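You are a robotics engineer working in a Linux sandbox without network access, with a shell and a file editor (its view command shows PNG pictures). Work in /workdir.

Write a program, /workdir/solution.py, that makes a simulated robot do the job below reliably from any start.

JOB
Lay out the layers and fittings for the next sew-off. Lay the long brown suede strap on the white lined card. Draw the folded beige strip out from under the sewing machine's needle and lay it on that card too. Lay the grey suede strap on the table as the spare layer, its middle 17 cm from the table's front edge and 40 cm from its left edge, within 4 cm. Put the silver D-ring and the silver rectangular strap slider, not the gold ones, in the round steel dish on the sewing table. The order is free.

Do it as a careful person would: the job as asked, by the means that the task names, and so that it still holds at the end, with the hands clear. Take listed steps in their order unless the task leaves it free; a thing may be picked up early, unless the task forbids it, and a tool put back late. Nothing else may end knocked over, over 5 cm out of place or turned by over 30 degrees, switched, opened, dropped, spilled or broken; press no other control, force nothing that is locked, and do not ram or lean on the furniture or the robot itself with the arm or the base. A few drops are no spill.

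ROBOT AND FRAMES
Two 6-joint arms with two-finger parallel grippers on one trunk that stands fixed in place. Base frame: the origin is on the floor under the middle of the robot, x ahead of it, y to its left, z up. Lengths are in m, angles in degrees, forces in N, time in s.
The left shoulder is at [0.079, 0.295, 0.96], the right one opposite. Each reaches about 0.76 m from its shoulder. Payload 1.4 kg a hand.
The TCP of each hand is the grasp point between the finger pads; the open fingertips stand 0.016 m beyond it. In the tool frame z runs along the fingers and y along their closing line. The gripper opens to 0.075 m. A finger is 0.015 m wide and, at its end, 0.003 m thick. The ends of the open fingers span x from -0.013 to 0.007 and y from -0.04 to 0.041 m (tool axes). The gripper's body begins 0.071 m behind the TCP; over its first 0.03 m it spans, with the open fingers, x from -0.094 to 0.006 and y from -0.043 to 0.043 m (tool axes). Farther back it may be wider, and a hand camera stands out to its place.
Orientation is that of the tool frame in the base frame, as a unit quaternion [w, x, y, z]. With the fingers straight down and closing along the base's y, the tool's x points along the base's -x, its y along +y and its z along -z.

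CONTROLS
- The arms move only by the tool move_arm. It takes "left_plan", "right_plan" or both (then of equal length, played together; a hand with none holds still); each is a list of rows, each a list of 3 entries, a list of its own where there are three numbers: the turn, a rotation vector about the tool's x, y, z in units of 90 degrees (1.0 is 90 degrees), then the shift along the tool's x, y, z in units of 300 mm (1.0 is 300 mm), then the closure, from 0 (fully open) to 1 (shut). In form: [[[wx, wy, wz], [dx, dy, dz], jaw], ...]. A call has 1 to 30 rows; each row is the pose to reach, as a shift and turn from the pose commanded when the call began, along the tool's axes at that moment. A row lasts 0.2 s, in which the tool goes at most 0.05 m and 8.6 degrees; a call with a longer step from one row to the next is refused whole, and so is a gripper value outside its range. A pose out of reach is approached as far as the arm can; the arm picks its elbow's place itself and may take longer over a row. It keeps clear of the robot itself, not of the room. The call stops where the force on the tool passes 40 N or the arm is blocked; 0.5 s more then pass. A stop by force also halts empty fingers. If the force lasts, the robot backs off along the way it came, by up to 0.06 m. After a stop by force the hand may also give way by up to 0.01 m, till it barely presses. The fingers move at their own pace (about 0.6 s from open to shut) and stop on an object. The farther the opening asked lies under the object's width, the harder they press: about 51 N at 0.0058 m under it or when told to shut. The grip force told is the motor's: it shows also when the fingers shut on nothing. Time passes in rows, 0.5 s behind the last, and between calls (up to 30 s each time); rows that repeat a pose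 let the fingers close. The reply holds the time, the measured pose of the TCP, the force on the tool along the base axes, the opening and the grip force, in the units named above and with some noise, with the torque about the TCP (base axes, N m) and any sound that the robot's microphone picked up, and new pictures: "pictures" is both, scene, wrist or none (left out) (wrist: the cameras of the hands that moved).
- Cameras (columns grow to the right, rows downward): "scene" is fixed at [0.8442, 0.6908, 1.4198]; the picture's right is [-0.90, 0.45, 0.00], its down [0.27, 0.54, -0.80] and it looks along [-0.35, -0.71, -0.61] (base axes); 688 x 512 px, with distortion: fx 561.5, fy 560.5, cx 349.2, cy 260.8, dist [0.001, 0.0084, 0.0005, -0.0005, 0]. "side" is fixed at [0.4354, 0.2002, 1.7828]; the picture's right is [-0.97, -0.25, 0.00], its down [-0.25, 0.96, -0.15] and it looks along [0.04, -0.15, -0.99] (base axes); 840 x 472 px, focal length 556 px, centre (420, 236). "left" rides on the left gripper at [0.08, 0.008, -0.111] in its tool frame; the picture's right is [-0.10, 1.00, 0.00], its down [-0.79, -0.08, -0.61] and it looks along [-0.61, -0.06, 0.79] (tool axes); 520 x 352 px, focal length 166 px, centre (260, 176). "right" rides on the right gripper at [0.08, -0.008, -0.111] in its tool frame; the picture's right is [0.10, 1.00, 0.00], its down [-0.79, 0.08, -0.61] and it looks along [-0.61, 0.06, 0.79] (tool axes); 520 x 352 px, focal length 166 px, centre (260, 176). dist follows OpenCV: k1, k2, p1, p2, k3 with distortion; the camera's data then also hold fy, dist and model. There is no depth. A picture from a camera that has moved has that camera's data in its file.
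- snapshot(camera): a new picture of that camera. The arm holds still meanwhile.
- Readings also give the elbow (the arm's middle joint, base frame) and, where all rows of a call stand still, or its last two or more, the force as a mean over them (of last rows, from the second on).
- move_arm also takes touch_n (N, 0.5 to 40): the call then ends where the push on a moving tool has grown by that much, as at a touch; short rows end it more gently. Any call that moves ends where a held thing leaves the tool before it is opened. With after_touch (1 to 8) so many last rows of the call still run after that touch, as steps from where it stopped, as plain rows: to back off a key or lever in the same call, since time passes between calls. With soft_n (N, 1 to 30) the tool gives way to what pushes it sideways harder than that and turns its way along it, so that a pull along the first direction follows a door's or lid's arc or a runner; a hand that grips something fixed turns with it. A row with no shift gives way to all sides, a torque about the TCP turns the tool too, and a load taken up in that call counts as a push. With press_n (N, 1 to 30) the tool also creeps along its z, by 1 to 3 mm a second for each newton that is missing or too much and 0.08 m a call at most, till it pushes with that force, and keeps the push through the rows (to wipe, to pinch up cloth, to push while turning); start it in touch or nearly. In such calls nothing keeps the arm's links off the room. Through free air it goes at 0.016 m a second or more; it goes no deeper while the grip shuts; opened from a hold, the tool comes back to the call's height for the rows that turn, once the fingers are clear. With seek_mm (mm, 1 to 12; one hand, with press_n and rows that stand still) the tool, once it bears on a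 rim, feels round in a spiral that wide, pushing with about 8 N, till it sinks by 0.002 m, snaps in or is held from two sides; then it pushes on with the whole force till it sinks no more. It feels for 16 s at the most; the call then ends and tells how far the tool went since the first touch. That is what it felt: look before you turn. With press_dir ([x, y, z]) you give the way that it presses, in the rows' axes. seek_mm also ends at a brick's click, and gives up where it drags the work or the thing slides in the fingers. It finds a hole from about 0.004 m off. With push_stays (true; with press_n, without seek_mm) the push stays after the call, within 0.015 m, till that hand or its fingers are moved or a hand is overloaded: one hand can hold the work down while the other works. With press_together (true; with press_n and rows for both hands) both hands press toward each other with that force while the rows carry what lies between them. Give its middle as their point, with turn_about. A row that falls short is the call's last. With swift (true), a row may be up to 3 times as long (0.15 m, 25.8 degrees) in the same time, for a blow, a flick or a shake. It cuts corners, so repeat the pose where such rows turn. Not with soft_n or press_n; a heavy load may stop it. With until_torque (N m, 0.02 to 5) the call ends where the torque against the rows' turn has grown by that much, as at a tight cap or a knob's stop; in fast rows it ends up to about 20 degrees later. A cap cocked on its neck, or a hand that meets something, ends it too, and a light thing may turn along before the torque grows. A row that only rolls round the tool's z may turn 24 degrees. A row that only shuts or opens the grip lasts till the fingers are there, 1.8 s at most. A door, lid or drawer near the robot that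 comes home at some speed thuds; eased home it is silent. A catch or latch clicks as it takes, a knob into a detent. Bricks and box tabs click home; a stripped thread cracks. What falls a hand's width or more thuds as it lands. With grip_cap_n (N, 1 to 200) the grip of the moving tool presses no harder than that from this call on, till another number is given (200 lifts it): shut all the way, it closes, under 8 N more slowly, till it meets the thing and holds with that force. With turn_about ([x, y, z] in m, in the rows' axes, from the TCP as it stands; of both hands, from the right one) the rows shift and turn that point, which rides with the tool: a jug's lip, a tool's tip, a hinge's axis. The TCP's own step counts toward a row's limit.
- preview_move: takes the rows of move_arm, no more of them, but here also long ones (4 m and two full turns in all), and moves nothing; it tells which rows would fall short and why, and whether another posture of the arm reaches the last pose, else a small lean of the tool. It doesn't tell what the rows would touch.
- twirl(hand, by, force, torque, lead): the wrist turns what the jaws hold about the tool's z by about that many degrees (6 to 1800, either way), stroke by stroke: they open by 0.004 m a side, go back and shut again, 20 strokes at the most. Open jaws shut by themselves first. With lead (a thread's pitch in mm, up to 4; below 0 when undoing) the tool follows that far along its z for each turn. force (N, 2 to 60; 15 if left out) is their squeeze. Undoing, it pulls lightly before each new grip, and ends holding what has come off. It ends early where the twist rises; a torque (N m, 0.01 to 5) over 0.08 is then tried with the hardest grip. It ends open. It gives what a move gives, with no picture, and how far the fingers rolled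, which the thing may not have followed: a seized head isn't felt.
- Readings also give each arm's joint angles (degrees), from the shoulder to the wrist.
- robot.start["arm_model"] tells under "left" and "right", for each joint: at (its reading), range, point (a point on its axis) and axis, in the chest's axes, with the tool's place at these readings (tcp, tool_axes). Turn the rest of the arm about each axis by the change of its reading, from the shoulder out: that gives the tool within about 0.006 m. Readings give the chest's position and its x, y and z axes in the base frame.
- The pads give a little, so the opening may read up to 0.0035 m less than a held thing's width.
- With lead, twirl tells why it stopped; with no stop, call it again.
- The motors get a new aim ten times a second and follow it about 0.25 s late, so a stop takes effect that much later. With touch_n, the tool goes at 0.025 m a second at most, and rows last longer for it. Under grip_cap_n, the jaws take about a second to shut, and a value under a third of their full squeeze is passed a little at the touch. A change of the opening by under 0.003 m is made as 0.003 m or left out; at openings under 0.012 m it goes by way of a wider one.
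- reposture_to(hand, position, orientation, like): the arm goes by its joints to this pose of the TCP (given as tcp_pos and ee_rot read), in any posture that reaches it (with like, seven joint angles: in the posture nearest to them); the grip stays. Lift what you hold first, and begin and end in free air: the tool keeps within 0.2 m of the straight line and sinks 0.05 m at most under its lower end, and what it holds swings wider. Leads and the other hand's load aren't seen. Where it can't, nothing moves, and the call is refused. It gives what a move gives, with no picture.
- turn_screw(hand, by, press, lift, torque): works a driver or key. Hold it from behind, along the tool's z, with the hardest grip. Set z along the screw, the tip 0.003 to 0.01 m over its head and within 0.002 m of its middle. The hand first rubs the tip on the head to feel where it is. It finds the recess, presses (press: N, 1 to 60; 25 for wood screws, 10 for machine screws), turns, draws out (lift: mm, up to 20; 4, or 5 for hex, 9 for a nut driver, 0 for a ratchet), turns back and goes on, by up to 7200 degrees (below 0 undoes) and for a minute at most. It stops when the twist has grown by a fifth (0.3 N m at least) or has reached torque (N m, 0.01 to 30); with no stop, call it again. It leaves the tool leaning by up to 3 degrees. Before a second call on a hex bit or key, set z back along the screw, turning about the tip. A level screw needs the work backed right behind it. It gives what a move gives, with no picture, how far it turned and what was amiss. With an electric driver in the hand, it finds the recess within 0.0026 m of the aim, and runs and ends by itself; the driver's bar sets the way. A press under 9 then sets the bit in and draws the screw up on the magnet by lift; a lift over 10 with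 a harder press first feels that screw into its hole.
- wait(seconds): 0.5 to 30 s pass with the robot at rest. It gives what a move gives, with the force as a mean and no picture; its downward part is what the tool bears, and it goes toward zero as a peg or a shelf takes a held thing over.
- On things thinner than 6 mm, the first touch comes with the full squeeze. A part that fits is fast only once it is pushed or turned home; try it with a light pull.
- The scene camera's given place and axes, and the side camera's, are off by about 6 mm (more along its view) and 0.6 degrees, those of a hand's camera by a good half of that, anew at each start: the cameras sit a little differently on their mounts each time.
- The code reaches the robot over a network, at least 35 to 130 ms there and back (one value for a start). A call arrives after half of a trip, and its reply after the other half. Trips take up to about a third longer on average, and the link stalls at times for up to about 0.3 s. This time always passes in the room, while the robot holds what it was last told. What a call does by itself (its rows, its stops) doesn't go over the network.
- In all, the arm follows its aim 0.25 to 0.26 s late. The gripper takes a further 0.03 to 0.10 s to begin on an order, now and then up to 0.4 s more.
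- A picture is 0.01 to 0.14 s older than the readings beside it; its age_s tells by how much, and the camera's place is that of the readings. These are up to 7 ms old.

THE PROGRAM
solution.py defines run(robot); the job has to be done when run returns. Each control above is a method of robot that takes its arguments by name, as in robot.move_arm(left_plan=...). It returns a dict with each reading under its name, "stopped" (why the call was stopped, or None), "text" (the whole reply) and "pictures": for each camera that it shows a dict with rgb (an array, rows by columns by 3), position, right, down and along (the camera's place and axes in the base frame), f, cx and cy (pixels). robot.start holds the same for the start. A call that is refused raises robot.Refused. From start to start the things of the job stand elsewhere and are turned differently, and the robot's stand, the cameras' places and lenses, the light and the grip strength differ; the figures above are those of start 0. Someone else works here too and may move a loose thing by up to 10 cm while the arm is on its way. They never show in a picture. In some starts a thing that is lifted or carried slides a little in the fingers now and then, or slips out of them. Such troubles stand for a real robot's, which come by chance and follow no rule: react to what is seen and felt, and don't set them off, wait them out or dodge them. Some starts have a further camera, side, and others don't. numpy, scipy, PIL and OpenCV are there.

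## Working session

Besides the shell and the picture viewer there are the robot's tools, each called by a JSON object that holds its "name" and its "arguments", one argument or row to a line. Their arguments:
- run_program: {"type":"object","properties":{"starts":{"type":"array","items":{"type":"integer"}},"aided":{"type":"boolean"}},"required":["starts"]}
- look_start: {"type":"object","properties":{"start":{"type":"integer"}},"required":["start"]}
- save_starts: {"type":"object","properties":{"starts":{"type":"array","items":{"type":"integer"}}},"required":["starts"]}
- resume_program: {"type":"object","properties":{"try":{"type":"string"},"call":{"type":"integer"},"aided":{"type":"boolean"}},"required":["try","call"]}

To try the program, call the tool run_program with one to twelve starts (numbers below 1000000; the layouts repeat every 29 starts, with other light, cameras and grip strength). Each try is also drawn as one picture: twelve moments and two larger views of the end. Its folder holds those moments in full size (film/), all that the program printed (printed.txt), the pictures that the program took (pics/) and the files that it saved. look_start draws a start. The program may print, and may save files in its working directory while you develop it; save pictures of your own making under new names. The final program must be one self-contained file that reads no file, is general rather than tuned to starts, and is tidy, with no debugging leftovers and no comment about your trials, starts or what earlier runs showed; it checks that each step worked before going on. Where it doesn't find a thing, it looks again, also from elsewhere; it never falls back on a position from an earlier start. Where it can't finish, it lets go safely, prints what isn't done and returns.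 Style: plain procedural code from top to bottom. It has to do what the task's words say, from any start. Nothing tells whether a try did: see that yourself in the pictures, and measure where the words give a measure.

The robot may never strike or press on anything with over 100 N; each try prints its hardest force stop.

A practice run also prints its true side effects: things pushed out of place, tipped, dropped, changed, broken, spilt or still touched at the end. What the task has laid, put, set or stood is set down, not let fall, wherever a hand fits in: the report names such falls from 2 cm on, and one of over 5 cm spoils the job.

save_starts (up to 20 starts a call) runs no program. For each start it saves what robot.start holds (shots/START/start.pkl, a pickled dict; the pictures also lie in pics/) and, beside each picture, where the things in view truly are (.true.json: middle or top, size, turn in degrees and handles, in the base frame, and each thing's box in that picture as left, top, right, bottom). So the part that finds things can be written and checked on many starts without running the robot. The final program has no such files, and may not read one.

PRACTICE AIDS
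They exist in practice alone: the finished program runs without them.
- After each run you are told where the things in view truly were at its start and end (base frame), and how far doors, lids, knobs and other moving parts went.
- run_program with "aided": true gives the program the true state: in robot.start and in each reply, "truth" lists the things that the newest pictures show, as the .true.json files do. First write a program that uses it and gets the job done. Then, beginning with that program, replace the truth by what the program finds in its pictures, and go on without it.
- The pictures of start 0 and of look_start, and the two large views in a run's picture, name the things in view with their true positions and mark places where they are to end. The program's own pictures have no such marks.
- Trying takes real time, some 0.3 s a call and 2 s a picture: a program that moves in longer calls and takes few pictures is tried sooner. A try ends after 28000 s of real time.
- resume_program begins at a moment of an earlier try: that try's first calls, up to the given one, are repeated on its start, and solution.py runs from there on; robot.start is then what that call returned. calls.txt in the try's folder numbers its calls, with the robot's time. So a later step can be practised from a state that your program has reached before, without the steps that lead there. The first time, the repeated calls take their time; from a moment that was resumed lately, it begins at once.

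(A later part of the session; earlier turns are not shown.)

```bash
cd /workdir/dev && wc -l p1_base.py p2_see.py p3_cal.py p4_move.py p5_plan.py p6_job.py devwrap.py build.sh && cat p1_base.py && cat p4_move.py
```

```text
  192 p1_base.py
  333 p2_see.py
  142 p3_cal.py
  232 p4_move.py
  125 p5_plan.py
  394 p6_job.py
   34 devwrap.py
    4 build.sh
 1456 total
"""Lay out the suede layers and the silver fittings on the sewing table.

The hand cameras first survey the table, which also shows how far each hand truly is from its
readings. Each thing is then looked at from close by, pinched, carried low, set down and checked.
Lengths are in m and angles in radians; a "place" is (x, y, yaw) in the base frame.
"""
import cv2
import numpy as np
from scipy.spatial import KDTree
from scipy.spatial.transform import Rotation, Slerp

DEG = np.pi / 180
UP = np.array([0.0, 0.0, 1.0])
HANDS = ("left", "right")

# The table and the things on it. Table axes start at its front left corner, x going back, y left.
TABLE_Z = 0.76
TABLE_SIZE = (0.85, 1.52)
SPARE_SPOT = (0.17, -0.40)
BED_Z = TABLE_Z + 0.061
DISH_RADIUS, DISH_HEIGHT, DISH_FLOOR = 0.075, 0.042, 0.014
CARD, BROWN, GREY, STRIP = "card", "brown strap", "grey strap", "beige strip"
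RING, SLIDER, DISH, TABLE = "D-ring", "strap slider", "dish", "table"
FITTINGS = (RING, SLIDER)
DESTINATION = {RING: DISH, SLIDER: DISH, BROWN: CARD, GREY: TABLE, STRIP: CARD}
COVERS = {CARD: (BROWN, STRIP), BROWN: (STRIP,), STRIP: (BROWN,)}
SIZE = {CARD: (0.127, 0.076), BROWN: (0.150, 0.045), GREY: (0.150, 0.045), STRIP: (0.126, 0.038),
        RING: (0.031, 0.025), SLIDER: (0.036, 0.031), DISH: (0.150, 0.150)}
TOP = {CARD: 0.001, BROWN: 0.002, GREY: 0.002, STRIP: 0.014, RING: 0.002, SLIDER: 0.002, DISH: DISH_HEIGHT, TABLE: 0}

# The sewing machine's bed, head, tension dial and pillar, as boxes (low and high corner) in the axes of
# the strip's near end: x runs along the strip to the needle, z is the height above the floor.
MACHINE = "machine"
MACHINE_BOXES = np.array([[[-0.027, -0.295, 0.76], [0.17, 0.085, BED_Z]], [[0.036, -0.295, 0.875], [0.13, 0.04, 1.15]],
                          [[0.012, -0.055, 0.908], [0.05, -0.021, 0.944]], [[0.002, -0.36, 0.76], [0.13, -0.075, 1.1]]])

# The strip is taken in two steps. Held by its fold, it is slid along the bed till it is clear of the needle;
# then it is pinched on its flat part and lifted off. Each step has the distances from the strip's end that
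# will do, the best tilt of the hand, and the hand's path (how far toward the table's front, how far up).
DRAW = {"depths": np.arange(0, 0.015, 0.002), "tilt": 62 * DEG, "path": ((0.035, 0.016), (0.095, 0.016), (0.070, 0.004))}
LIFT = {"depths": (0.026, 0.030, 0.034), "tilt": 44 * DEG, "path": ((0.02, 0.025), (0.085, 0.031))}

# Brightness, blueness and redness, as logarithms of the ratio to the table top's.
COLOUR = {CARD: (0.10, 0.30, -0.07), BROWN: (-0.78, -0.41, 0.33), GREY: (-0.29, 0.09, -0.015),
          TABLE: (0.7, -0.15, 0.02)}
COLOUR_WEIGHT = np.array([0.6, 2.5, 4.0], np.float32)
SHADOW_PROOF = np.array([[0.35, -0.37, 0], [0, 2.5, 0], [0, 0, 4.0]], np.float32)

LEAST_SCORE = {CARD: 0.3, BROWN: 0.4, GREY: 0.35, STRIP: 0.35, RING: 0.6, SLIDER: 0.6, DISH: 0.55, MACHINE: 0.35}
LEAST_SCORE_IN_DISH = 0.42

# Each hand's survey: a spot's distance from the front edge and from the arm's foot toward the other arm,
# the camera's distance from it, and the hand's heading toward the other arm and its tilt, in degrees.
SURVEY = [(0.10, -0.15, 0.34, -20, 0), (0.12, 0.0, 0.23, 50, 0), (0.10, 0.14, 0.22, -45, 0), (0.12, 0.30, 0.32, 20, 0),
          (0.30, 0.22, 0.36, 10, 20)]

# The shelf that carries the arms (middle, half size), and the hand in tool axes.
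SHELF = np.array([[0.028, 0.0, 0.83], [0.128, 0.43, 0.032]])
CAMERA = np.array([0.08, 0.0, -0.111])
TIP_CORNERS = np.array([[0.0055, -0.0395, 0.016], [0.0055, 0.0395, 0.016]])
TIP = np.array([0.0, 0.0, 0.016])
WRIST = np.array([-0.044, 0.0, -0.183])
FULL_GAP, EMPTY_GAP = 0.075, 0.0003
FULL_SQUEEZE, FOLD_SQUEEZE = 200, 6  # in N; the strip's fold is held without crushing it, or it may catch on a finger
TILTS = np.arange(-25, 46, 5) * DEG
PARKED = np.radians([-35, 8, 88, 78, 90, 0])
STEADY_BEND = 35 * DEG  # with a straighter elbow the arm sways and misjudges forces
JOINTS = [0, 1, 3, 4, 5, 6]
FINGER_BALLS = np.array([[-0.003, 0.003, 0.008, 0.009], [-0.007, 0.008, -0.012, 0.015], [-0.015, 0.012, -0.035, 0.021],
                         [-0.005, 0.02, -0.057, 0.018], [-0.042, 0.02, -0.058, 0.02], [-0.08, 0.02, -0.058, 0.018]])
HAND_BALLS = np.array([[-0.015, 0.022, -0.083, 0.026], [-0.073, 0.022, -0.083, 0.026], [-0.044, 0.005, -0.125, 0.034],
                       [0.03, 0.005, -0.125, 0.022], [0.092, 0.008, -0.122, 0.026]])


# ---------------------------------------------------------------- geometry

def turn(vector):
    return Rotation.from_rotvec(vector).as_matrix()


def turn_vector(matrix):
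    return Rotation.from_matrix(matrix).as_rotvec()


def wrap(angle, period=2 * np.pi):
    return (angle + period / 2) % period - period / 2


def axes_of(place):
    return np.array([[np.cos(place[2]), np.sin(place[2])], [-np.sin(place[2]), np.cos(place[2])]])


def to_local(place, xy):
    return (np.asarray(xy)[..., :2] - place[:2]) @ axes_of(place).T


def to_base(place, xy):
    return np.asarray(xy) @ axes_of(place) + place[:2]


def at_height(xy, z):
    xy = np.asarray(xy)[..., :2]
    return np.concatenate([xy, np.broadcast_to(z, xy.shape[:-1])[..., None]], -1)


def box_distance(local, half):
    """Signed distance of points from a box that is centred on the origin."""
    over = np.abs(local) - half
    return np.linalg.norm(np.maximum(over, 0), axis=-1) + np.minimum(over.max(-1), 0)


def inside_table(table, xy):
    """How far points lie inside the table's outline."""
    half = np.array(TABLE_SIZE) / 2
    return -box_distance(to_local(table, xy) - half * [1, -1], half)


def footprint_distance(world, name, xy):
    """Signed distance of points from a thing's outline."""
    local = to_local(world[name], xy)
    return np.linalg.norm(local, axis=-1) - DISH_RADIUS if name == DISH else box_distance(local, np.array(SIZE[name]) / 2)


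# ---------------------------------------------------------------- the arms' kinematics

def read_arm(start, hand):
    """The arm's model in the base frame, with its errors still unknown."""
    model, chest = start["arm_model"][hand], np.array(start["chest position"])
    axes = np.array(model["axis"])[JOINTS]
    return {"at": np.radians(model["at"])[JOINTS], "range": np.radians(model["range"])[JOINTS],
            "point": np.array(model["point"])[JOINTS] + chest,
            "axis": axes / np.linalg.norm(axes, axis=1, keepdims=True),
            "tcp": model["tcp"] + chest, "tool": turn(turn_vector(np.transpose(model["tool_axes"]))),
            "joint error": np.zeros(6), "shift": np.zeros(3), "mount error": np.zeros(3)}


def forward(arm, joints, true=True):
    """TCP, tool axes, joint places and joint axes at rows of joint readings: truly, or as read."""
    change = np.atleast_2d(joints) - arm["at"] + true * arm["joint error"]
    rotation = np.tile(np.eye(3), (len(change), 1, 1))
    shift = np.tile(true * arm["shift"], (len(change), 1))
    points, axes = [], []
    for j in range(6):
        points.append(rotation @ arm["point"][j] + shift)
        axes.append(rotation @ arm["axis"][j])
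        rotation = rotation @ turn(change[:, j, None] * arm["axis"][j])
        shift = points[-1] - rotation @ arm["point"][j]
    return rotation @ arm["tcp"] + shift, rotation @ arm["tool"], np.stack(points, 1), np.stack(axes, 1)


def inverse(arm, tips, tools, joints=None, bend=0.0):
    """Joint readings that truly bring the fingertips to these poses, and whether each is reached.

    Where a joint comes to its end, or the elbow to this least bend, the hand's direction gives way before its place does.
    """
    tools = np.reshape(tools, (-1, 3, 3))
    if joints is None:
        wrists = tips + tools @ WRIST - arm["point"][0]
        joints = np.tile(np.radians([0, 40, 75, 45, 90, 0]), (len(tools), 1))
        joints[:, 0] = np.arctan2(wrists[:, 1], wrists[:, 0]) * arm["axis"][0, 2]
    low, high = arm["range"].T + np.radians([[3, 3, 16, 4, 8, 4], [-3, -3, -12, -4, -8, -4]])
    low[2] = max(low[2], bend)
    for _ in range(25):
        tcp, tool, points, axes = forward(arm, joints)
        reached = tcp + tool @ TIP
        miss = np.c_[tips - reached, 0.05 * turn_vector(tools @ tool.transpose(0, 2, 1))]
        jacobian = np.concatenate([np.cross(axes, reached[:, None] - points), 0.05 * axes], 2)
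        for _ in range(2):
            step = np.linalg.solve(jacobian @ jacobian.transpose(0, 2, 1) + 1e-4 * np.eye(6), jacobian @ miss[..., None])[..., 0]
            jacobian[(joints <= low) & (step < 0) | (joints >= high) & (step > 0)] = 0
        joints = np.clip(joints + step / np.maximum(1, 2 * np.abs(step).max(1, keepdims=True)), low, high)
    return joints, np.linalg.norm(miss, axis=1) < 0.0004


def hand_axes(heading, tilt, lean=0.0):
    """Tool axes: fingers down and closing across the heading, then tilted ahead and leant sideways."""
    angles = np.stack(np.broadcast_arrays(heading, lean, -np.asarray(tilt)), -1)
    return Rotation.from_euler("ZXY", angles).as_matrix() @ np.diag([-1.0, 1.0, -1.0])


def body_spheres(arm, joints, gap=FULL_GAP, load=()):
    """Centres and radii of balls that cover the load, hand, forearm and upper arm at rows of joint readings."""
    tcp, tool, points, axes = forward(arm, joints)
    half = np.vstack([FINGER_BALLS + [0, gap / 2, 0, 0], HAND_BALLS])
    balls = np.vstack([*load, half, half * [1, -1, 1, 1]])
    hand = tcp[:, None] + balls[:, :3] @ tool.transpose(0, 2, 1)
    wrist = points[:, 4, None] + axes[:, 4, None] * arm["axis"][0, 2] * np.array([[0.03], [-0.02]])
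    share = np.linspace(0, 1, 6)[:, None]
    links = [points[:, j, None] * share + points[:, j + 1, None] * (1 - share) for j in (2, 1)]
    return np.concatenate([hand, wrist, *links], 1), np.concatenate([balls[:, 3], [0.04] * 2, [0.045] * 12])


# ---------------------------------------------------------------- planning poses and paths

def room_around(world, centres, radii):
    """The least distance of each pose's balls from the table, the shelf, the dish and the machine."""
    eased = centres + 0.015 * UP * (radii < 0.016)[:, None]
    distances = [np.maximum(eased[..., 2] - TABLE_Z, -inside_table(world[TABLE], centres)),
                 box_distance(centres - SHELF[0], SHELF[1])]
    if DISH in world:
        radius = np.linalg.norm(centres[..., :2] - world[DISH][:2], axis=-1)
        distances.append(np.hypot(radius - DISH_RADIUS + 0.002, np.maximum(centres[..., 2] - TABLE_Z - DISH_HEIGHT, 0)))
    if MACHINE in world:
        local = at_height(to_local(world[MACHINE], centres), 0)
        for (low, high), heights in zip(MACHINE_BOXES, (eased, centres, centres, centres)):
            distances.append(box_distance(local + heights * UP - (low + high) / 2, (high - low) / 2))
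    else:
        distances.append(np.maximum(0.3 - to_local(world[TABLE], centres)[..., 0], centres[..., 2] - 1.15))
    return (np.min(distances, 0) - radii).min(-1)


def pose_costs(world, hand, tips, tools, gap=FULL_GAP, margin=0.013):
    """How awkward each pose is: near the joints' limits or near something; infinite if it can't be taken."""
    arm = world["arms"][hand]
    joints, reached = inverse(arm, tips, tools)
    centres, radii = body_spheres(arm, joints, gap)
    own = np.linalg.norm(centres[:, :-14, None] - centres[:, None, -6:], axis=-1) - radii[:-14, None] - radii[-6:]
    room = np.minimum(room_around(world, centres, radii), own.min((1, 2)))
    slack = np.minimum(joints - arm["range"][:, 0], arm["range"][:, 1] - joints) - np.radians([0, 0, 15, 0, 10, 0])
    costs = np.maximum(1 - slack / np.radians([15, 15, 22, 15, 15, 15]), 0).sum(1)
    costs += 100 * np.maximum(margin - room, 0) + 200 * np.maximum(0.003 - room, 0)
    return np.where(reached & (room > -0.001), costs, np.inf)


def grid_of(*values):
    return [axis.ravel() for axis in np.meshgrid(*values, indexing="ij")]


def plan_look(world, hand, spot, distance, heading, tilt):
    """Cost and pose for seeing a spot ahead of the fingertips and past the shelf, as near to this heading and tilt as can be."""
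    swings, tilts = grid_of(np.arange(-120, 121, 15) * DEG, np.arange(-20, 51, 10) * DEG)
    tools = hand_axes(heading + swings, tilts)
    sights = tools @ (distance * np.array([-0.29, 0, 0.957]))
    tips = spot - sights - tools @ (CAMERA - TIP)
    passing = spot + sights * (SHELF[:, 2].sum() - spot[2]) / sights[:, 2:]
    costs = pose_costs(world, hand, tips, tools, margin=0.035) + np.abs(swings) + 2 * np.abs(tilts - tilt)
    costs += 40 * np.maximum(0.07 - box_distance(passing - SHELF[0], SHELF[1]), 0)
    best = costs.argmin()
    return costs[best], tips[best], tools[best]


def plan_path(world, hand, goal, height):
    """Rows of joints on the way to the goal: straight and at this height, but bent up and back round what is in the way."""
    arm, start, share = world["arms"][hand], joints_of(world, hand), np.linspace(0, 1, 41)[:, None]
    joints = start + share * (goal - start)
    tcps, tools = forward(arm, joints)[:2]
    swept, foot = tcps + tools @ TIP, arm["point"][0, :2]
    tips = swept[0] + share * (swept[-1] - swept[0])
    radius = np.linalg.norm(tips[:, :2] - foot, axis=1, keepdims=True)
    tips[:, :2] = foot + (tips[:, :2] - foot) * np.maximum(1, min(radius[0, 0], radius[-1, 0], 0.33) / radius)
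    tips[:, 2] = np.maximum(tips[:, 2], TABLE_Z + height)
    centres, radii = body_spheres(arm, joints, gap_of(world, hand), world["load"])
    margin = np.minimum(0.016, np.min(room_around(world, centres[[0, -1]], radii) - 0.001 + 0.1 * np.c_[share, 1 - share], 1))
    amounts, detours = np.arange(0, 0.2, 0.005), []
    for way in (UP, np.append(-axes_of(world[TABLE])[0], 0.7)):
        clear = room_around(world, centres + (tips - swept)[:, None] + amounts[:, None, None, None] * way, radii) > margin
        needed = (amounts[clear.argmax(0)] - np.maximum(np.linalg.norm(tips[:, None] - tips, axis=-1) - 0.015, 0)).max(1)
        if clear.any(0).all():
            detours.append(needed[:, None] * way)
    if not detours:
        raise RuntimeError("there is no clear path for the %s hand" % hand)
    detour = min(detours, key=lambda shifts: np.abs(shifts * [2, 2, 1]).max())
    say("  detour", detour[np.abs(detour).sum(1).argmax()].round(3)) if np.abs(detour).max() > 0.04 else 0
    return np.vstack([start, inverse(arm, tips + detour, tools, joints, min(start[2], goal[2], STEADY_BEND))[0], goal])


# ---------------------------------------------------------------- moving

def tip_pose(arm, joints):
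    """Where the fingertips truly are at these joint readings, and the tool's axes."""
    (tcp,), (tool,) = forward(arm, joints)[:2]
    return tcp + tool @ TIP, tool


def pose_of(world, hand):
    return tip_pose(world["arms"][hand], joints_of(world, hand))


def send(world, hand, rows, **options):
    """Play rows on one hand; tells whether it got through all of them. If not, its command becomes the pose it has."""
    robot = world["robot"]
    reading = world["reading"] = robot.move_arm(**{hand + "_plan": rows}, **options)
    if not reading["stopped"] and "out of reach" not in reading["text"]:
        return True
    say("SHORT", [line for line in reading["text"].split("\n") if "out of reach" in line])
    world["command"][hand] = joints_of(world, hand)
    if reading["stopped"]:
        raise RuntimeError("the %s hand was stopped (%s)" % (hand, reading["stopped"]))
    world["reading"] = robot.reposture_to(hand=hand, position=reading[hand + "_tcp_pos"], orientation=reading[hand + "_ee_rot"],
                                          like=reading[hand + "_joint angles"])
    return False


def follow(world, hand, path, step):
    """Lead the arm's command through rows of joint readings, easing in and out; tells whether it got through.

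    A row goes one step at most, and less where the elbow is nearly straight.
    """
    path = np.vstack([world["command"][hand], path])
    tcps, tools = forward(world["arms"][hand], path, False)[:2]
    turns = np.linalg.norm(turn_vector(tools[1:] @ tools[:-1].transpose(0, 2, 1)), axis=1)
    bends = np.abs(np.diff(np.log(np.maximum(path[:, 2] / DEG - 10, 5))))
    lengths = np.max([np.linalg.norm(np.diff(tcps, axis=0), axis=1) / step, turns / min(8 * DEG, 6 * step), bends / 0.12], 0)
    progress = np.append(0, np.cumsum(lengths + 1e-6))
    stops = np.linspace(0, progress[-1], int(np.ceil(progress[-1] / 19)) + 1)
    for first, last in zip(stops, stops[1:]):
        phases = np.linspace(0, np.pi, int(np.ceil((last - first) * np.pi / 2)) + 1)
        marks = np.minimum(first + (last - first) * (1 - np.cos(phases)) / 2, last)
        places = np.transpose([np.interp(marks, progress, column) for column in tcps.T])
        axes = Slerp(progress, Rotation.from_matrix(tools))(marks).as_matrix()
        spins, shifts = turn_vector(axes[0].T @ axes[1:]) / (90 * DEG), (places[1:] - places[0]) @ axes[0] / 0.3
        if not send(world, hand, [[spin, shift, world["jaw"][hand]] for spin, shift in zip(spins.tolist(), shifts.tolist())]):
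            return False
    world["command"][hand] = path[-1]
    return True


def joints_for(world, hand, tip, tool):
    (joints,), _ = inverse(world["arms"][hand], tip, tool)
    if np.linalg.norm(tip_pose(world["arms"][hand], joints)[0] - tip) > 0.01:
        raise RuntimeError("the %s hand can't reach its pose" % hand)
    return joints


def slide(world, hand, tip, tool, step=0.015):
    """Command a straight move to a pose, which ends any pressing."""
    follow(world, hand, joints_for(world, hand, tip, tool), step)


def nudge(world, hand, tip, tool):
    """Add to the command what the soft joints fall short of a pose by, as far as their ranges allow."""
    arm, command = world["arms"][hand], world["command"][hand]
    (now, axes), (aim, aim_axes) = pose_of(world, hand), tip_pose(arm, command)
    follow(world, hand, inverse(arm, aim + tip - now, tool @ axes.T @ aim_axes, command[None])[0], 0.015)


def settle(world, hand, tip, tool, within):
    for _ in range(4):
        now, axes = pose_of(world, hand)
        if np.linalg.norm(tip - now) < within and np.linalg.norm(turn_vector(tool @ axes.T)) < 8 * within:
            return
        nudge(world, hand, tip, tool)
    if np.linalg.norm(tip - pose_of(world, hand)[0]) > within + 0.01:
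        raise RuntimeError("the %s hand doesn't get to its pose" % hand)


def go_to(world, hand, joints, height, step):
    if not any(follow(world, hand, plan_path(world, hand, joints, height), step) for _ in range(3)):
        raise RuntimeError("the %s arm doesn't get through" % hand)


def travel(world, hand, tip, tool, height=0.06, within=0.02):
    """Go to a pose by a clear path, with the other arm out of the way."""
    other, joints = HANDS[hand == "left"], joints_for(world, hand, tip, tool)
    if not world["parked"][other]:
        park(world, other)
    world["parked"][hand] = False
    go_to(world, hand, joints, height, 0.025 if world["load"] else 0.045)
    settle(world, hand, *tip_pose(world["arms"][hand], joints), within)


def park(world, hand):
    """Fold the arm away to its own side, well above the table."""
    go_to(world, hand, PARKED, 0.06, 0.048)
    world["parked"][hand] = True


def park_both(world):
    for hand in HANDS:
        if not world["parked"][hand]:
            attempt(park, world, hand)


def set_gap(world, hand, gap, squeeze=FULL_SQUEEZE):
    """Open or shut the fingers."""
    jaw = float(np.clip(1 - gap / FULL_GAP, 0, 1))
    if jaw != world["jaw"][hand]:
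        world["jaw"][hand] = jaw
        send(world, hand, [[[0, 0, 0], [0, 0, 0], jaw]] * 2, grip_cap_n=squeeze)


def gap_of(world, hand):
    return world["reading"][hand + "_finger_gap"]


def touch_down(world, hand, tip, tool, below, above):
    """Sink to a pose in small steps till the hand stops following, within so much below and above the pose."""
    stalls, lag, height = 0, 0, pose_of(world, hand)[0][2] - tip[2]
    while height > -below and lag < 0.035 and (height > above or stalls < (1 if height < 0.002 else 2)):
        nudge(world, hand, tip + (height - 0.005) * UP, tool)
        before, height = height, pose_of(world, hand)[0][2] - tip[2]
        stalls, lag = stalls + 1 if before - height < 0.0012 else 0, lag + 0.005 - (before - height)
    say("touch", (pose_of(world, hand)[0] - tip).round(4), stalls, round(lag, 3))
    return height


def ease_up(world, hand, tool, rise):
    """Stop pressing, and make sure that the hand has risen this little."""
    tip = pose_of(world, hand)[0] + rise * UP
    slide(world, hand, tip, tool)
    for _ in range(4):
        if pose_of(world, hand)[0][2] < tip[2] - 0.002:
            nudge(world, hand, tip, tool)


def back_off(world, hand, distance):
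    """Draw the hand back along its fingers, or straight up where the arm can't do that."""
    tip, tool = pose_of(world, hand)
    for away in (tip - distance * tool[:, 2], tip + distance * UP, tip + distance / 3 * UP):
        if np.isfinite(pose_costs(world, hand, away[None], tool[None], gap_of(world, hand))[0]):
            return slide(world, hand, away, tool)


def wait(world, seconds):
    world["reading"] = world["robot"].wait(seconds=seconds)


def take_picture(world, camera):
    """A new picture; a hand is first given time to stop swinging."""
    if camera in HANDS:
        wait(world, 1.0)
    return develop(world, camera, world["robot"].snapshot(camera=camera)["pictures"][camera])
```

```bash
cd /workdir/dev && cat p5_plan.py
```

```text
# ---------------------------------------------------------------- choosing how to pinch and where to lay

def things_besides(world, name):
    return [other for other in SIZE if other != name and other in world]


def free_room(world, name, middles, yaw):
    """How far a thing would lie from other things and from the table's edge, with its middle at each spot."""
    grid = np.stack(np.meshgrid(np.linspace(-0.5, 0.5, 9), [-0.5, 0, 0.5]), -1).reshape(-1, 1, 2)
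    points = middles + to_base(np.array([0, 0, yaw]), grid * SIZE[name])
    distances = [footprint_distance(world, other, points) for other in things_besides(world, name)]
    return np.min([inside_table(world[TABLE], points), *distances], (0, 1))


def goal_of(world, name):
    """Where a thing is to lie: its place, the height there, and how much its direction matters.

    The strip and the brown strap lie along the card, each on its own half, with their edges overlapping.
    """
    table = world[TABLE]
    if name in FITTINGS:
        place = np.append(world[DISH][:2] + (0.022 if name == RING else -0.022) * axes_of(table)[1], 0)
        return {"place": place, "z": TABLE_Z + DISH_FLOOR, "aligned": 0}
    if name == GREY:
        shifts = np.transpose(grid_of(*[np.arange(-3, 4) * 0.006] * 2))
        middles = to_base(table, SPARE_SPOT + shifts)
        merits = np.minimum(free_room(world, GREY, middles, table[2]), 0.012) - 0.5 * np.linalg.norm(shifts, axis=1)
        return {"place": np.append(middles[merits.argmax()], table[2]), "z": TABLE_Z, "aligned": 1}
    other = to_local(world[CARD], world.get(STRIP if name == BROWN else BROWN, table))[1]
    across = -np.copysign(np.clip(0.030 - abs(other), 0.011, 0.016) if name == STRIP else 0.015, other)
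    return {"place": np.append(to_base(world[CARD], (0, across)), world[CARD][2]), "z": TABLE_Z + TOP[CARD], "aligned": 4}


def choice(choices, costs):
    return {key: values[costs.argmin()] for key, values in dict(choices, cost=costs).items()}


def swings_to(world, hand, tools):
    return np.linalg.norm(turn_vector(tools @ pose_of(world, hand)[1].T), axis=1)


def pinch_choices(world, hand, name):
    """Ways to pinch a thing that lies on the table: a fitting by its sides, a layer across its width."""
    place, fitting = world[name], name in FITTINGS
    if fitting:
        turns, skews, offsets, tilts = grid_of(np.arange(4) * 90 * DEG, np.arange(-30, 31, 15) * DEG, [0.0], TILTS)
    else:
        turns, skews, offsets, tilts = grid_of([0, np.pi], np.arange(-15, 16, 15) * DEG, np.arange(-2, 3) * 0.02, TILTS)
    tools = hand_axes(place[2] + turns + skews, tilts)
    tips = at_height(to_base(place, np.c_[offsets, 0 * offsets]), TABLE_Z)
    widths = np.abs(np.c_[np.sin(turns + skews), np.cos(turns + skews)]) @ (SIZE[name] if fitting else (0.015, SIZE[name][1]))
    gaps = np.minimum(widths + 0.022, FULL_GAP)
    costs = pose_costs(world, hand, tips, tools, gaps.mean()) + 2.5 * np.abs(skews) + 20 * np.abs(offsets) + 2 * (tilts - 5 * DEG) ** 2
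    costs += 0.05 * swings_to(world, hand, tools)
    swept = tips[:, :2] + (np.linspace(-0.5, 0.5, 9)[:, None] * (gaps + 0.006))[..., None] * tools[:, :2, 1]
    costs += 100 * np.maximum(0.008 - inside_table(world[TABLE], swept).min(0), 0)
    for other in things_besides(world, name):
        if other != DISH:
            costs += np.clip(0.016 - footprint_distance(world, other, swept).min(0), 0, 0.02) * (60 if other == CARD else 150)
    return {"cost": costs, "tip": tips, "tool": tools, "tilt": tilts, "gap": gaps, "offset": offsets * np.cos(turns)}


def path_of(world, step):
    """The hand's shifts from where it pinches the strip in this step."""
    return [np.append(-drawn * axes_of(world[MACHINE])[0], lifted) for drawn, lifted in step["path"]]


def bed_choices(world, hand, step):
    """Ways to pinch the strip on the machine's bed, with the hand tilted so far that it clears the machine's head."""
    skews, tilts, depths = grid_of(np.arange(-40, 41, 5) * DEG, step["tilt"] + np.arange(-10, 17, 2) * DEG, step["depths"])
    tips = at_height(to_base(world["strip end"], np.c_[depths, 0 * depths]), world["bed level"] - 0.008 * (step is LIFT))
    tools = hand_axes(world[MACHINE][2] + skews, tilts)
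    shallow = depths.max() - depths + SIZE[STRIP][1] / 2 * np.abs(np.sin(skews))
    costs = 1.5 * np.abs(skews) + (100 * shallow) ** 2 + 2 * np.abs(tilts - step["tilt"])
    costs += pose_costs(world, hand, tips, tools, 0.062)
    costs += 0.3 * sum(pose_costs(world, hand, tips + shift, tools, 0.04) for shift in path_of(world, step))
    return {"cost": costs, "tip": tips, "tool": tools, "tilt": tilts, "gap": 0.062 + 0 * tilts, "offset": depths - SIZE[STRIP][0] / 2}


def lay_choices(world, hand, goal, offset):
    """Ways to lay a thing that is held so far ahead of its middle."""
    turns, tilts, leans = grid_of(np.arange(0, 360, 10) * DEG, TILTS, np.array([-12, 0, 12]) * DEG)
    headings = goal["place"][2] + turns
    tools = hand_axes(headings, tilts, leans)
    tips = at_height(goal["place"][:2] + offset * np.c_[np.cos(headings), np.sin(headings)], goal["z"])
    costs = pose_costs(world, hand, tips, tools, 0.03) + 4 * np.abs(leans) + goal["aligned"] * np.abs(np.sin(turns))
    return {"cost": costs, "tip": tips, "tool": tools, "tilt": tilts, "heading": headings}


def plan_lay(world, hand, goal, pinch):
    """The best way to lay what this pinch holds, keeping it as level as it lay."""
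    lays = lay_choices(world, hand, goal, pinch["offset"])
    return choice(lays, lays["cost"] + 3 * np.abs(lays["tilt"] - pinch["tilt"]) + 0.1 * swings_to(world, hand, lays["tool"]))


def plan_pinch(world, name, hands=HANDS, step=None):
    """The best hand and pinch, on the table or for a step on the machine's bed.

    One that can't go on to the thing's goal is taken only for want of another.
    """
    plans = []
    for hand in hands:
        pinches = bed_choices(world, hand, step) if step else pinch_choices(world, hand, name)
        lays = lay_choices(world, hand, goal_of(world, name), -0.02 if step else 0.0)
        tipped = (step is not DRAW) * np.abs(lays["tilt"] - pinches["tilt"][:, None])
        plans.append(dict(choice(pinches, pinches["cost"] + np.minimum((lays["cost"] + 3 * tipped).min(1), 8)), hand=hand))
    pinch = min(plans, key=lambda plan: plan["cost"] + 0.2 * world["parked"][plan["hand"]])
    say("pinch", name, pinch["hand"], "cost %.1f tilt %d offset %.3f" % (pinch["cost"], pinch["tilt"] / DEG, pinch["offset"]))
    if not np.isfinite(pinch["cost"]):
        raise RuntimeError("no hand can get at the %s" % name)
    return pinch


def plan_stopover(world, hand, name, pinch):
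    """A way to lay a held thing on a free spot of the table, as near to both arms as can be."""
    middles = to_base(world[TABLE], np.transpose(grid_of(np.arange(0.06, 0.21, 0.02), np.arange(-1.3, -0.1, 0.03))))
    middles = middles[free_room(world, name, middles, world[TABLE][2]) > 0.025]
    far = np.max([np.linalg.norm(middles - arm["point"][0, :2], axis=1) for arm in world["arms"].values()], 0)
    for middle in middles[far.argsort()[::3]]:
        lay = plan_lay(world, hand, {"place": np.append(middle, world[TABLE][2]), "z": TABLE_Z, "aligned": 4}, pinch)
        if lay["cost"] < 3:
            return lay
    raise RuntimeError("there is no free spot for the %s" % name)
```

```bash
cd /workdir/dev && cat p6_job.py; cat devwrap.py; cat build.sh
```

```text
# ---------------------------------------------------------------- keeping track of the things

def find(world, picture, name, near=None):
    """The thing's place and score in this picture, or None if it doesn't show clearly."""
    if name in FITTINGS:
        found = find_fittings(world, picture, near).get(name)
    else:
        found = find_dish(world, picture, near) if name == DISH else find_sheet(world, picture, name, near)
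    say("  find", picture["name"], name, found and (found["place"].round(3), round(found["score"], 2))) if near is not None else 0
    return found if found and found["score"] > LEAST_SCORE[name] else None


def update(world, picture, name, near=None):
    """Note where a thing shows near a spot or its last place; tells whether it showed."""
    near = world.get(name) if near is None else near
    found = picture and near is not None and find(world, picture, name, near)
    if found:
        world[name] = found["place"]
    return bool(found)


def glance(world, name, cameras):
    """Look whether a thing is still where it was, with these cameras till one shows it; tells whether one did."""
    return any(update(world, take_picture(world, camera), name) for camera in cameras)


def is_near(world, name, spot, distance):
    return name in world and footprint_distance(world, name, spot) < distance


def shows_in_dish(world, picture, name):
    """Whether this picture shows the fitting in the dish; notes its place if so."""
    found = update(world, picture, DISH) and find_in_dish(world, picture, name)
    say("  in dish", name, found and (found["place"].round(3), round(found["score"], 2)))
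    if found and found["score"] > LEAST_SCORE_IN_DISH:
        world[name] = found["place"]
        return True
    return False


def look_at(world, spot, distance, heading, tilt=0.0, hands=HANDS):
    """A picture of a spot by the hand that gets there best, or None if none does."""
    plans = {hand: plan_look(world, hand, spot, distance, world[TABLE][2] + heading * DEG, tilt * DEG) for hand in hands}
    hand = min(plans, key=lambda key: plans[key][0] + 0.7 * world["parked"][key])
    cost, tip, tool = plans[hand]
    if not np.isfinite(cost) or not attempt(travel, world, hand, tip, tool):
        return None
    set_gap(world, hand, FULL_GAP)
    return take_picture(world, hand)


def fixed_views(world):
    """Pictures of the fixed cameras, each taken when it is asked for, with the arms out of the way."""
    park_both(world)
    for camera in world["camera errors"]:
        yield take_picture(world, camera)


def views_of(world, spot, small=False, tilt=0):
    """Pictures of a spot, each taken when it is asked for: by the fixed cameras if they will do, then from three sides."""
    if not small:
        yield from fixed_views(world)
    for heading in (0, 50, -50):
        picture = look_at(world, spot, 0.22 if small else 0.28, heading, tilt)
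        if picture:
            yield picture


def sight(world, picture, name, near):
    """Whether a picture shows the thing near this spot, on the table or in the dish; notes its place if so."""
    if name in FITTINGS and is_near(world, DISH, near, 0.05) and shows_in_dish(world, picture, name):
        return True
    found = update(world, picture, name, near)
    if found and name in FITTINGS and is_near(world, DISH, world[name], -0.015):
        del world[DISH]  # there is bare table where the dish was
    return found


def search(world, name):
    """Look for a thing all along the table's front; forget it if it isn't there."""
    spots = to_base(world[TABLE], [(0.17, -along) for along in np.arange(0.1, 1.4, 0.17)])
    last = world.pop(name, world[TABLE])
    for count, spot in enumerate(sorted(spots, key=lambda spot: np.linalg.norm(spot - last[:2]))):
        picture = look_at(world, at_height(spot, TABLE_Z), 0.22 if name in FITTINGS else 0.28, (0, 50, -50)[count % 3])
        if sight(world, picture, name, spot):
            return
    raise RuntimeError("the %s can't be found" % name)


def note_strip_end(world, pictures):
    """Note where these pictures show the strip's end on the machine; its first place also tells where the machine stands.

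    A fixed camera may be dazzled or have the machine in its way, so each is also left out in turn.
    """
    finds = [find_strip_end(world, [picture for picture in pictures if picture["name"] != camera])
             for camera in (None, *world["camera errors"])]
    found = max(finds, key=lambda find: find["score"])
    say("strip end", found["place"], found["score"], to_local(world[TABLE], found["place"]))
    if found["score"] > LEAST_SCORE[MACHINE]:
        world["strip end"] = found["place"]
        world.setdefault(MACHINE, found["place"])


def look_for_strip_end(world):
    """Look at the machine from several sides, or for it along the table, till the strip's end shows."""
    spots = [world[MACHINE][:2]] if MACHINE in world else to_base(world[TABLE], [(0.35, -0.75), (0.35, -0.5), (0.35, -1.0)])
    for spot in spots:
        if "strip end" not in world:
            note_strip_end(world, list(views_of(world, at_height(spot, BED_Z), tilt=20)))


def survey(world):
    """Find the table, look over its front half with both hands, calibrate, and find the things."""
    shots = world["reading"]["pictures"]
    for names in (["scene"], shots, shots):
        pictures = [develop(world, name, shots[name]) for name in names]
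        world[TABLE] = find_table(world, pictures)
    note_best(world, DISH, [find(world, picture, DISH) for picture in pictures if picture["name"] not in HANDS], 0.05)
    for hand, inward in zip(HANDS, (-1, 1)):
        foot = to_local(world[TABLE], world["arms"][hand]["point"][0])
        for back, across, distance, heading, tilt in SURVEY:
            spot = at_height(to_base(world[TABLE], (back, foot[1] + inward * across)), TABLE_Z)
            pictures.append(look_at(world, spot, distance, heading * inward, tilt, [hand]))
    pictures = [picture for picture in (*pictures, *fixed_views(world)) if picture]
    calibrate(world, pictures)
    for name in (DISH, RING, SLIDER):
        note_best(world, name, [find(world, picture, name) for picture in pictures], 0.015)
    for picture in pictures:  # the dish may have been moved meanwhile, so the latest sight of it counts
        update(world, picture, DISH)
    world["offcuts"] = find_offcuts(world, pictures)
    note_strip_end(world, pictures)
    say({name: world[name].round(3) for name in SIZE if name in world})


def is_in_place(world, name):
    """Whether a thing, where it was last seen, lies as the job asks."""
    if name not in world or DESTINATION[name] not in world:
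        return False
    local = to_local(world[DESTINATION[name]], world[name])
    if name == GREY:
        return np.linalg.norm(local - SPARE_SPOT) < 0.03
    return np.linalg.norm(local / (DISH_RADIUS - 0.015 if name in FITTINGS else (0.042, 0.034))) < 1


def inspect(world, names):
    """See where these things, which lay together when last seen, are now.

    Unless they show in their places, more views are taken, and the place in the midst of all is believed.
    """
    places = {name: [] for name in names if name in world}
    if not places:
        return
    for picture in views_of(world, at_height(world[list(places)[0]], TABLE_Z), names[0] in FITTINGS):
        for name, seen in places.items():
            if sight(world, picture, name, world[name]):
                seen.insert(0, world[name])
                world[name] = min(seen, key=lambda place: np.linalg.norm((seen - place)[:, :2], axis=1).sum())
        if all(seen and (name == CARD or is_in_place(world, name)) for name, seen in places.items()):
            return
    for name, seen in places.items():
        if not seen and name != CARD:
            attempt(search, world, name)


# ---------------------------------------------------------------- moving the things

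def grip(world, name, pinch, leeway=0.009, squeeze=FULL_SQUEEZE):
    """Come down round the thing, shut the fingers and check that they hold it.

    Suede that buckles downward lifts the soft arm, and then hangs that far below the fingertips.
    """
    hand = pinch["hand"]
    slide(world, hand, pinch["tip"] + 0.014 * UP, pinch["tool"], 0.012)
    height = np.clip(pose_of(world, hand)[0][2] - pinch["tip"][2], 0.007, 0.014)
    settle(world, hand, pinch["tip"] + height * UP, pinch["tool"], 0.004)
    height = touch_down(world, hand, pinch["tip"], pinch["tool"], leeway, 0.008)
    if height > 0.01:
        raise RuntimeError("the fingers met something beside the %s" % name)
    set_gap(world, hand, 0, squeeze)
    say("gap", gap_of(world, hand), world["reading"][hand + "_finger_force"], (pose_of(world, hand)[0] - pinch["tip"]).round(4))
    if gap_of(world, hand) <= (0.015 if name in FITTINGS else 0.003 if squeeze == FOLD_SQUEEZE else EMPTY_GAP):
        raise RuntimeError("the fingers missed the %s" % name)
    ahead = np.append(pinch["tool"][[1, 0], 1] * [1, -1], 0) @ pinch["tool"]
    radius = 0.006 if name in FITTINGS else 0.015
    spread = np.linspace(-1, 1, 7) * (SIZE[name][0] / 2 - radius) - pinch["offset"]
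    world["load"] = [np.append(TIP + along * ahead + radius * UP @ pinch["tool"], radius) for along in spread]
    world["pinch"] = dict(pinch, hang=max(pose_of(world, hand)[0][2] - pinch["tip"][2] - height, 0))


def holds(world, hand):
    return world["jaw"][hand] == 1 and gap_of(world, hand) > EMPTY_GAP


def pick_up(world, name):
    """Bring a hand over the thing and look, till it lies where the pinch is planned; pinch and lift it."""
    for _ in range(5):
        pinch, planned = plan_pinch(world, name), world[name]
        hand = pinch["hand"]
        travel(world, hand, pinch["tip"] + 0.055 * UP, pinch["tool"], within=0.008)
        set_gap(world, hand, FULL_GAP)
        picture = take_picture(world, hand)
        if is_near(world, DISH, planned, 0.13) and not update(world, picture, DISH):
            glance(world, DISH, world["camera errors"])
        for other in FITTINGS:
            if other != name and is_near(world, other, planned, 0.08) and not is_in_place(world, other):
                update(world, picture, other)
        if not update(world, picture, name):
            inspect(world, [name])
        if name not in world or is_in_place(world, name):
            return
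        if np.linalg.norm(world[name][:2] - planned[:2]) < 0.015:
            pinch = plan_pinch(world, name, [hand])
            travel(world, hand, pinch["tip"] + 0.04 * UP, pinch["tool"], 0.04)
            set_gap(world, hand, pinch["gap"])
            grip(world, name, pinch)
            return slide(world, hand, pinch["tip"] + 0.028 * UP, pinch["tool"])
    raise RuntimeError("the %s doesn't stay put" % name)


def draw_out(world):
    """Slide the strip by its fold out from under the needle, and let go of it there, on the machine's bed."""
    pinch, end = plan_pinch(world, STRIP, step=DRAW), world["strip end"]
    hand, tip, tool = pinch["hand"], pinch["tip"], pinch["tool"]
    travel(world, hand, tip + path_of(world, DRAW)[1], tool, 0.08, 0.006)
    set_gap(world, hand, pinch["gap"])
    del world["strip end"]
    grip(world, STRIP, pinch, squeeze=FOLD_SQUEEZE)
    tip = pose_of(world, hand)[0]
    world["bed level"] = tip[2]
    drawn = to_local(world[MACHINE], end)[0] * np.append(axes_of(world[MACHINE])[0], 0)
    for shift in path_of(world, DRAW):
        slide(world, hand, tip - drawn + shift, tool, 0.008)
        DEV.get("tell", lambda w: 0)(world)
    settle(world, hand, tip - drawn + shift, tool, 0.003)
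    if not holds(world, hand):
        raise RuntimeError("the %s slipped out of the fingers" % STRIP)
    say("drawn", gap_of(world, hand), (pose_of(world, hand)[0] - tip).round(4))
    world["strip end"], world["load"] = end + np.append((pose_of(world, hand)[0] - tip)[:2], 0), []
    set_gap(world, hand, pinch["gap"])
    DEV.get("tell", lambda w: 0)(world)
    ease_up(world, hand, tool, 0.01)


def lift_off(world):
    """Pinch the drawn strip on its flat part and lift it off the machine's bed."""
    pinch = plan_pinch(world, STRIP, [hand for hand in HANDS if not world["parked"][hand]] or HANDS, LIFT)
    hand, tip, tool = pinch["hand"], pinch["tip"], pinch["tool"]
    travel(world, hand, tip + path_of(world, LIFT)[0], tool, 0.08)
    set_gap(world, hand, pinch["gap"])
    del world["strip end"]
    DEV.get("tell", lambda w: 0)(world)
    grip(world, STRIP, pinch, leeway=0)
    world["pinch"]["hang"] = np.clip(pose_of(world, hand)[0][2] - world["bed level"] + 0.01, 0, world["pinch"]["hang"])
    for shift in path_of(world, LIFT):
        DEV.get("tell", lambda w: 0)(world)
        slide(world, hand, tip + shift, tool, 0.01)


def hover(world, name, lay):
    """Carry the held thing, low, to just above where it is to be laid."""
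    height = 0.045 if name in FITTINGS else 0.03 + world["pinch"]["hang"]
    travel(world, world["pinch"]["hand"], lay["tip"] + height * UP, lay["tool"], min(height, 0.04), 0.008)


def carry(world, name):
    """Carry the held thing to its goal, or to a free spot if it can't be laid there now; gives the way to lay it."""
    pinch, destination, fixed = world["pinch"], DESTINATION[name], list(world["camera errors"])[::-1]
    if destination != TABLE:
        glance(world, destination, fixed)
    for _ in range(4):
        goal = goal_of(world, name)
        lay = plan_lay(world, pinch["hand"], goal, pinch)
        say("lay cost %.1f tilt %d heading %d" % (lay["cost"], lay["tilt"] / DEG, lay["heading"] / DEG))
        if not np.isfinite(lay["cost"]):
            break
        hover(world, name, lay)
        shown = destination == TABLE or glance(world, destination, [pinch["hand"], *fixed])
        if destination == DISH and not shown:  # unlike the card, it can't be hidden by what is held
            del world[DISH]
            break
        if np.linalg.norm(goal_of(world, name)["place"][:2] - goal["place"][:2]) < 0.006:
            return lay
    return carry_aside(world, name)


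def carry_aside(world, name):
    lay = plan_stopover(world, world["pinch"]["hand"], name, world["pinch"])
    hover(world, name, lay)
    return lay


def set_down(world, name, lay):
    """Lower the held thing till it rests, and let go with the fingertips just clear, so that they drag nothing along."""
    hand, hang = world["pinch"]["hand"], world["pinch"]["hang"]
    touch_down(world, hand, lay["tip"] + hang * UP, lay["tool"], 0.005, 0.014)
    ease_up(world, hand, lay["tool"], 0.003 if name in FITTINGS else max(0.003, (0.011 if name == STRIP else 0.007) - hang) + 0.03 * abs(lay["tool"][2, 1]))
    if not holds(world, hand):
        raise RuntimeError("the %s slipped out of the fingers" % name)
    say("release", gap_of(world, hand), (pose_of(world, hand)[0] - lay["tip"]).round(4))
    set_gap(world, hand, gap_of(world, hand) + 0.014 if name in FITTINGS else 0.046)
    note_dropped(world, name)
    back_off(world, hand, 0.07)


def note_dropped(world, name):
    """The held thing has left the hand; note where to look for it, unless that is on the machine."""
    tip, tool = pose_of(world, world["pinch"]["hand"])
    heading = np.arctan2(-tool[0, 1], tool[1, 1])
    middle = to_base(np.append(tip[:2], heading), (-world["pinch"]["offset"], 0))
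    if name != STRIP or name in world or to_local(world[MACHINE], middle)[0] < -0.04:
        world[name] = np.append(middle, heading)
    world["load"] = []


def transfer(world, name):
    """Move one thing to its goal, unless it turns out to lie there."""
    if DESTINATION[name] not in world:
        search(world, DESTINATION[name])
    if name == STRIP and name not in world:
        look_for_strip_end(world)
    if name == STRIP and "strip end" in world:
        if to_local(world[MACHINE], world["strip end"])[0] > -0.05:
            draw_out(world)
        lift_off(world)
    else:
        if name not in world:
            search(world, name)
        if not is_in_place(world, name):
            pick_up(world, name)
    if world["load"]:
        set_down(world, name, carry(world, name))


def put_aside(world, name):
    set_down(world, name, carry_aside(world, name))


def recover(world, name):
    """After a mishap, put down what is still held, or note where it fell, and draw the hand clear."""
    hand = world["pinch"]["hand"] if world["load"] else None
    wait(world, 1.5)
    if hand and holds(world, hand):
        attempt(put_aside, world, name)
    if world["load"] and holds(world, hand):
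        tip, tool = pose_of(world, hand)
        attempt(set_down, world, name, {"tip": at_height(tip, TABLE_Z), "tool": tool})
    if world["load"]:
        note_dropped(world, name)
    for hand in HANDS:
        if not world["parked"][hand]:
            attempt(set_gap, world, hand, max(gap_of(world, hand), 0.03 if name in FITTINGS else 0.055))
            attempt(back_off, world, hand, 0.06)


def attempt(action, world, *arguments):
    """Do a step; tells whether it went without a mishap."""
    try:
        action(world, *arguments)
    except (RuntimeError, world["robot"].Refused) as mishap:
        print("Mishap: %s." % mishap)
        return False
    return True


def lay_out(world):
    """Move each thing till it is seen in its place; then look all over once more, and mend what isn't right."""
    tries = dict.fromkeys(DESTINATION, 0)
    for _ in range(3):
        for name in DESTINATION:
            while not is_in_place(world, name) and tries[name] < 6:
                tries[name] += 1
                say("=====", name)
                if not attempt(transfer, world, name):
                    recover(world, name)
                inspect(world, [name, CARD] if DESTINATION[name] == CARD else [name])
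        say("===== final")
        for names in ([STRIP, BROWN, CARD], [GREY], FITTINGS):
            inspect(world, names)
        if all(is_in_place(world, name) for name in DESTINATION):
            return


def run(robot):
    start = robot.start
    world = {"robot": robot, "reading": start, "arms": {hand: read_arm(start, hand) for hand in HANDS},
             "camera errors": {name: np.zeros(6) for name in start["pictures"] if name not in HANDS},
             "jaw": dict.fromkeys(HANDS, 0.0), "parked": dict.fromkeys(HANDS, False), "load": [], "bed level": BED_Z + 0.005}
    world["command"] = {hand: joints_of(world, hand) for hand in HANDS}
    DEV["world"] = world
    if attempt(survey, world):
        attempt(lay_out, world)
    park_both(world)
    missing = [name for name in DESTINATION if not is_in_place(world, name)]
    print("Not done: %s." % ", ".join(missing) if missing else "All is laid out.")


# ======== development only
import pickle, time, traceback
DEV = {"log": [], "t0": time.time()}
np.set_printoptions(suppress=True, linewidth=200, precision=4)
def say(*a):
    print(len(DEV["log"]), *a, file=open("say.txt", "a"))
class _Spy:
    def __init__(self, robot):
        self._r = robot; self.start = robot.start; self.Refused = robot.Refused
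        DEV["log"].append(("start", {}, robot.start, None))
    def __getattr__(self, name):
        def call(**k):
            r = getattr(self._r, name)(**k)
            w = DEV.get("world", {})
            snap = pickle.loads(pickle.dumps({a: b for a, b in w.items() if a not in ("robot", "reading", "pictures")})) if name == "snapshot" or r.get("stopped") else None
            DEV["log"].append((name, k, r, snap))
            if r.get("stopped") and "as much as was asked" not in r["stopped"]: say("STOP", r["stopped"][:200])
            return r
        return call
_run = run
_print = print
def print(*a, **k):
    _print(*a, **k)
    if "file" not in k: say("PRINT", *a)
def run(robot):
    try:
        _run(_Spy(robot))
    except Exception:
        say(traceback.format_exc()); _print(traceback.format_exc()[-400:])
    finally:
        say("cpu", round(time.process_time()), "real", round(time.time() - DEV["t0"]))
        pickle.dump(DEV["log"], open("log.pkl", "wb"))
#!/bin/bash
cd /workdir/dev
cat p1_base.py p2_see.py p3_cal.py p4_move.py p5_plan.py p6_job.py "$@" devwrap.py > ../solution.py
python3 -m py_compile ../solution.py
```

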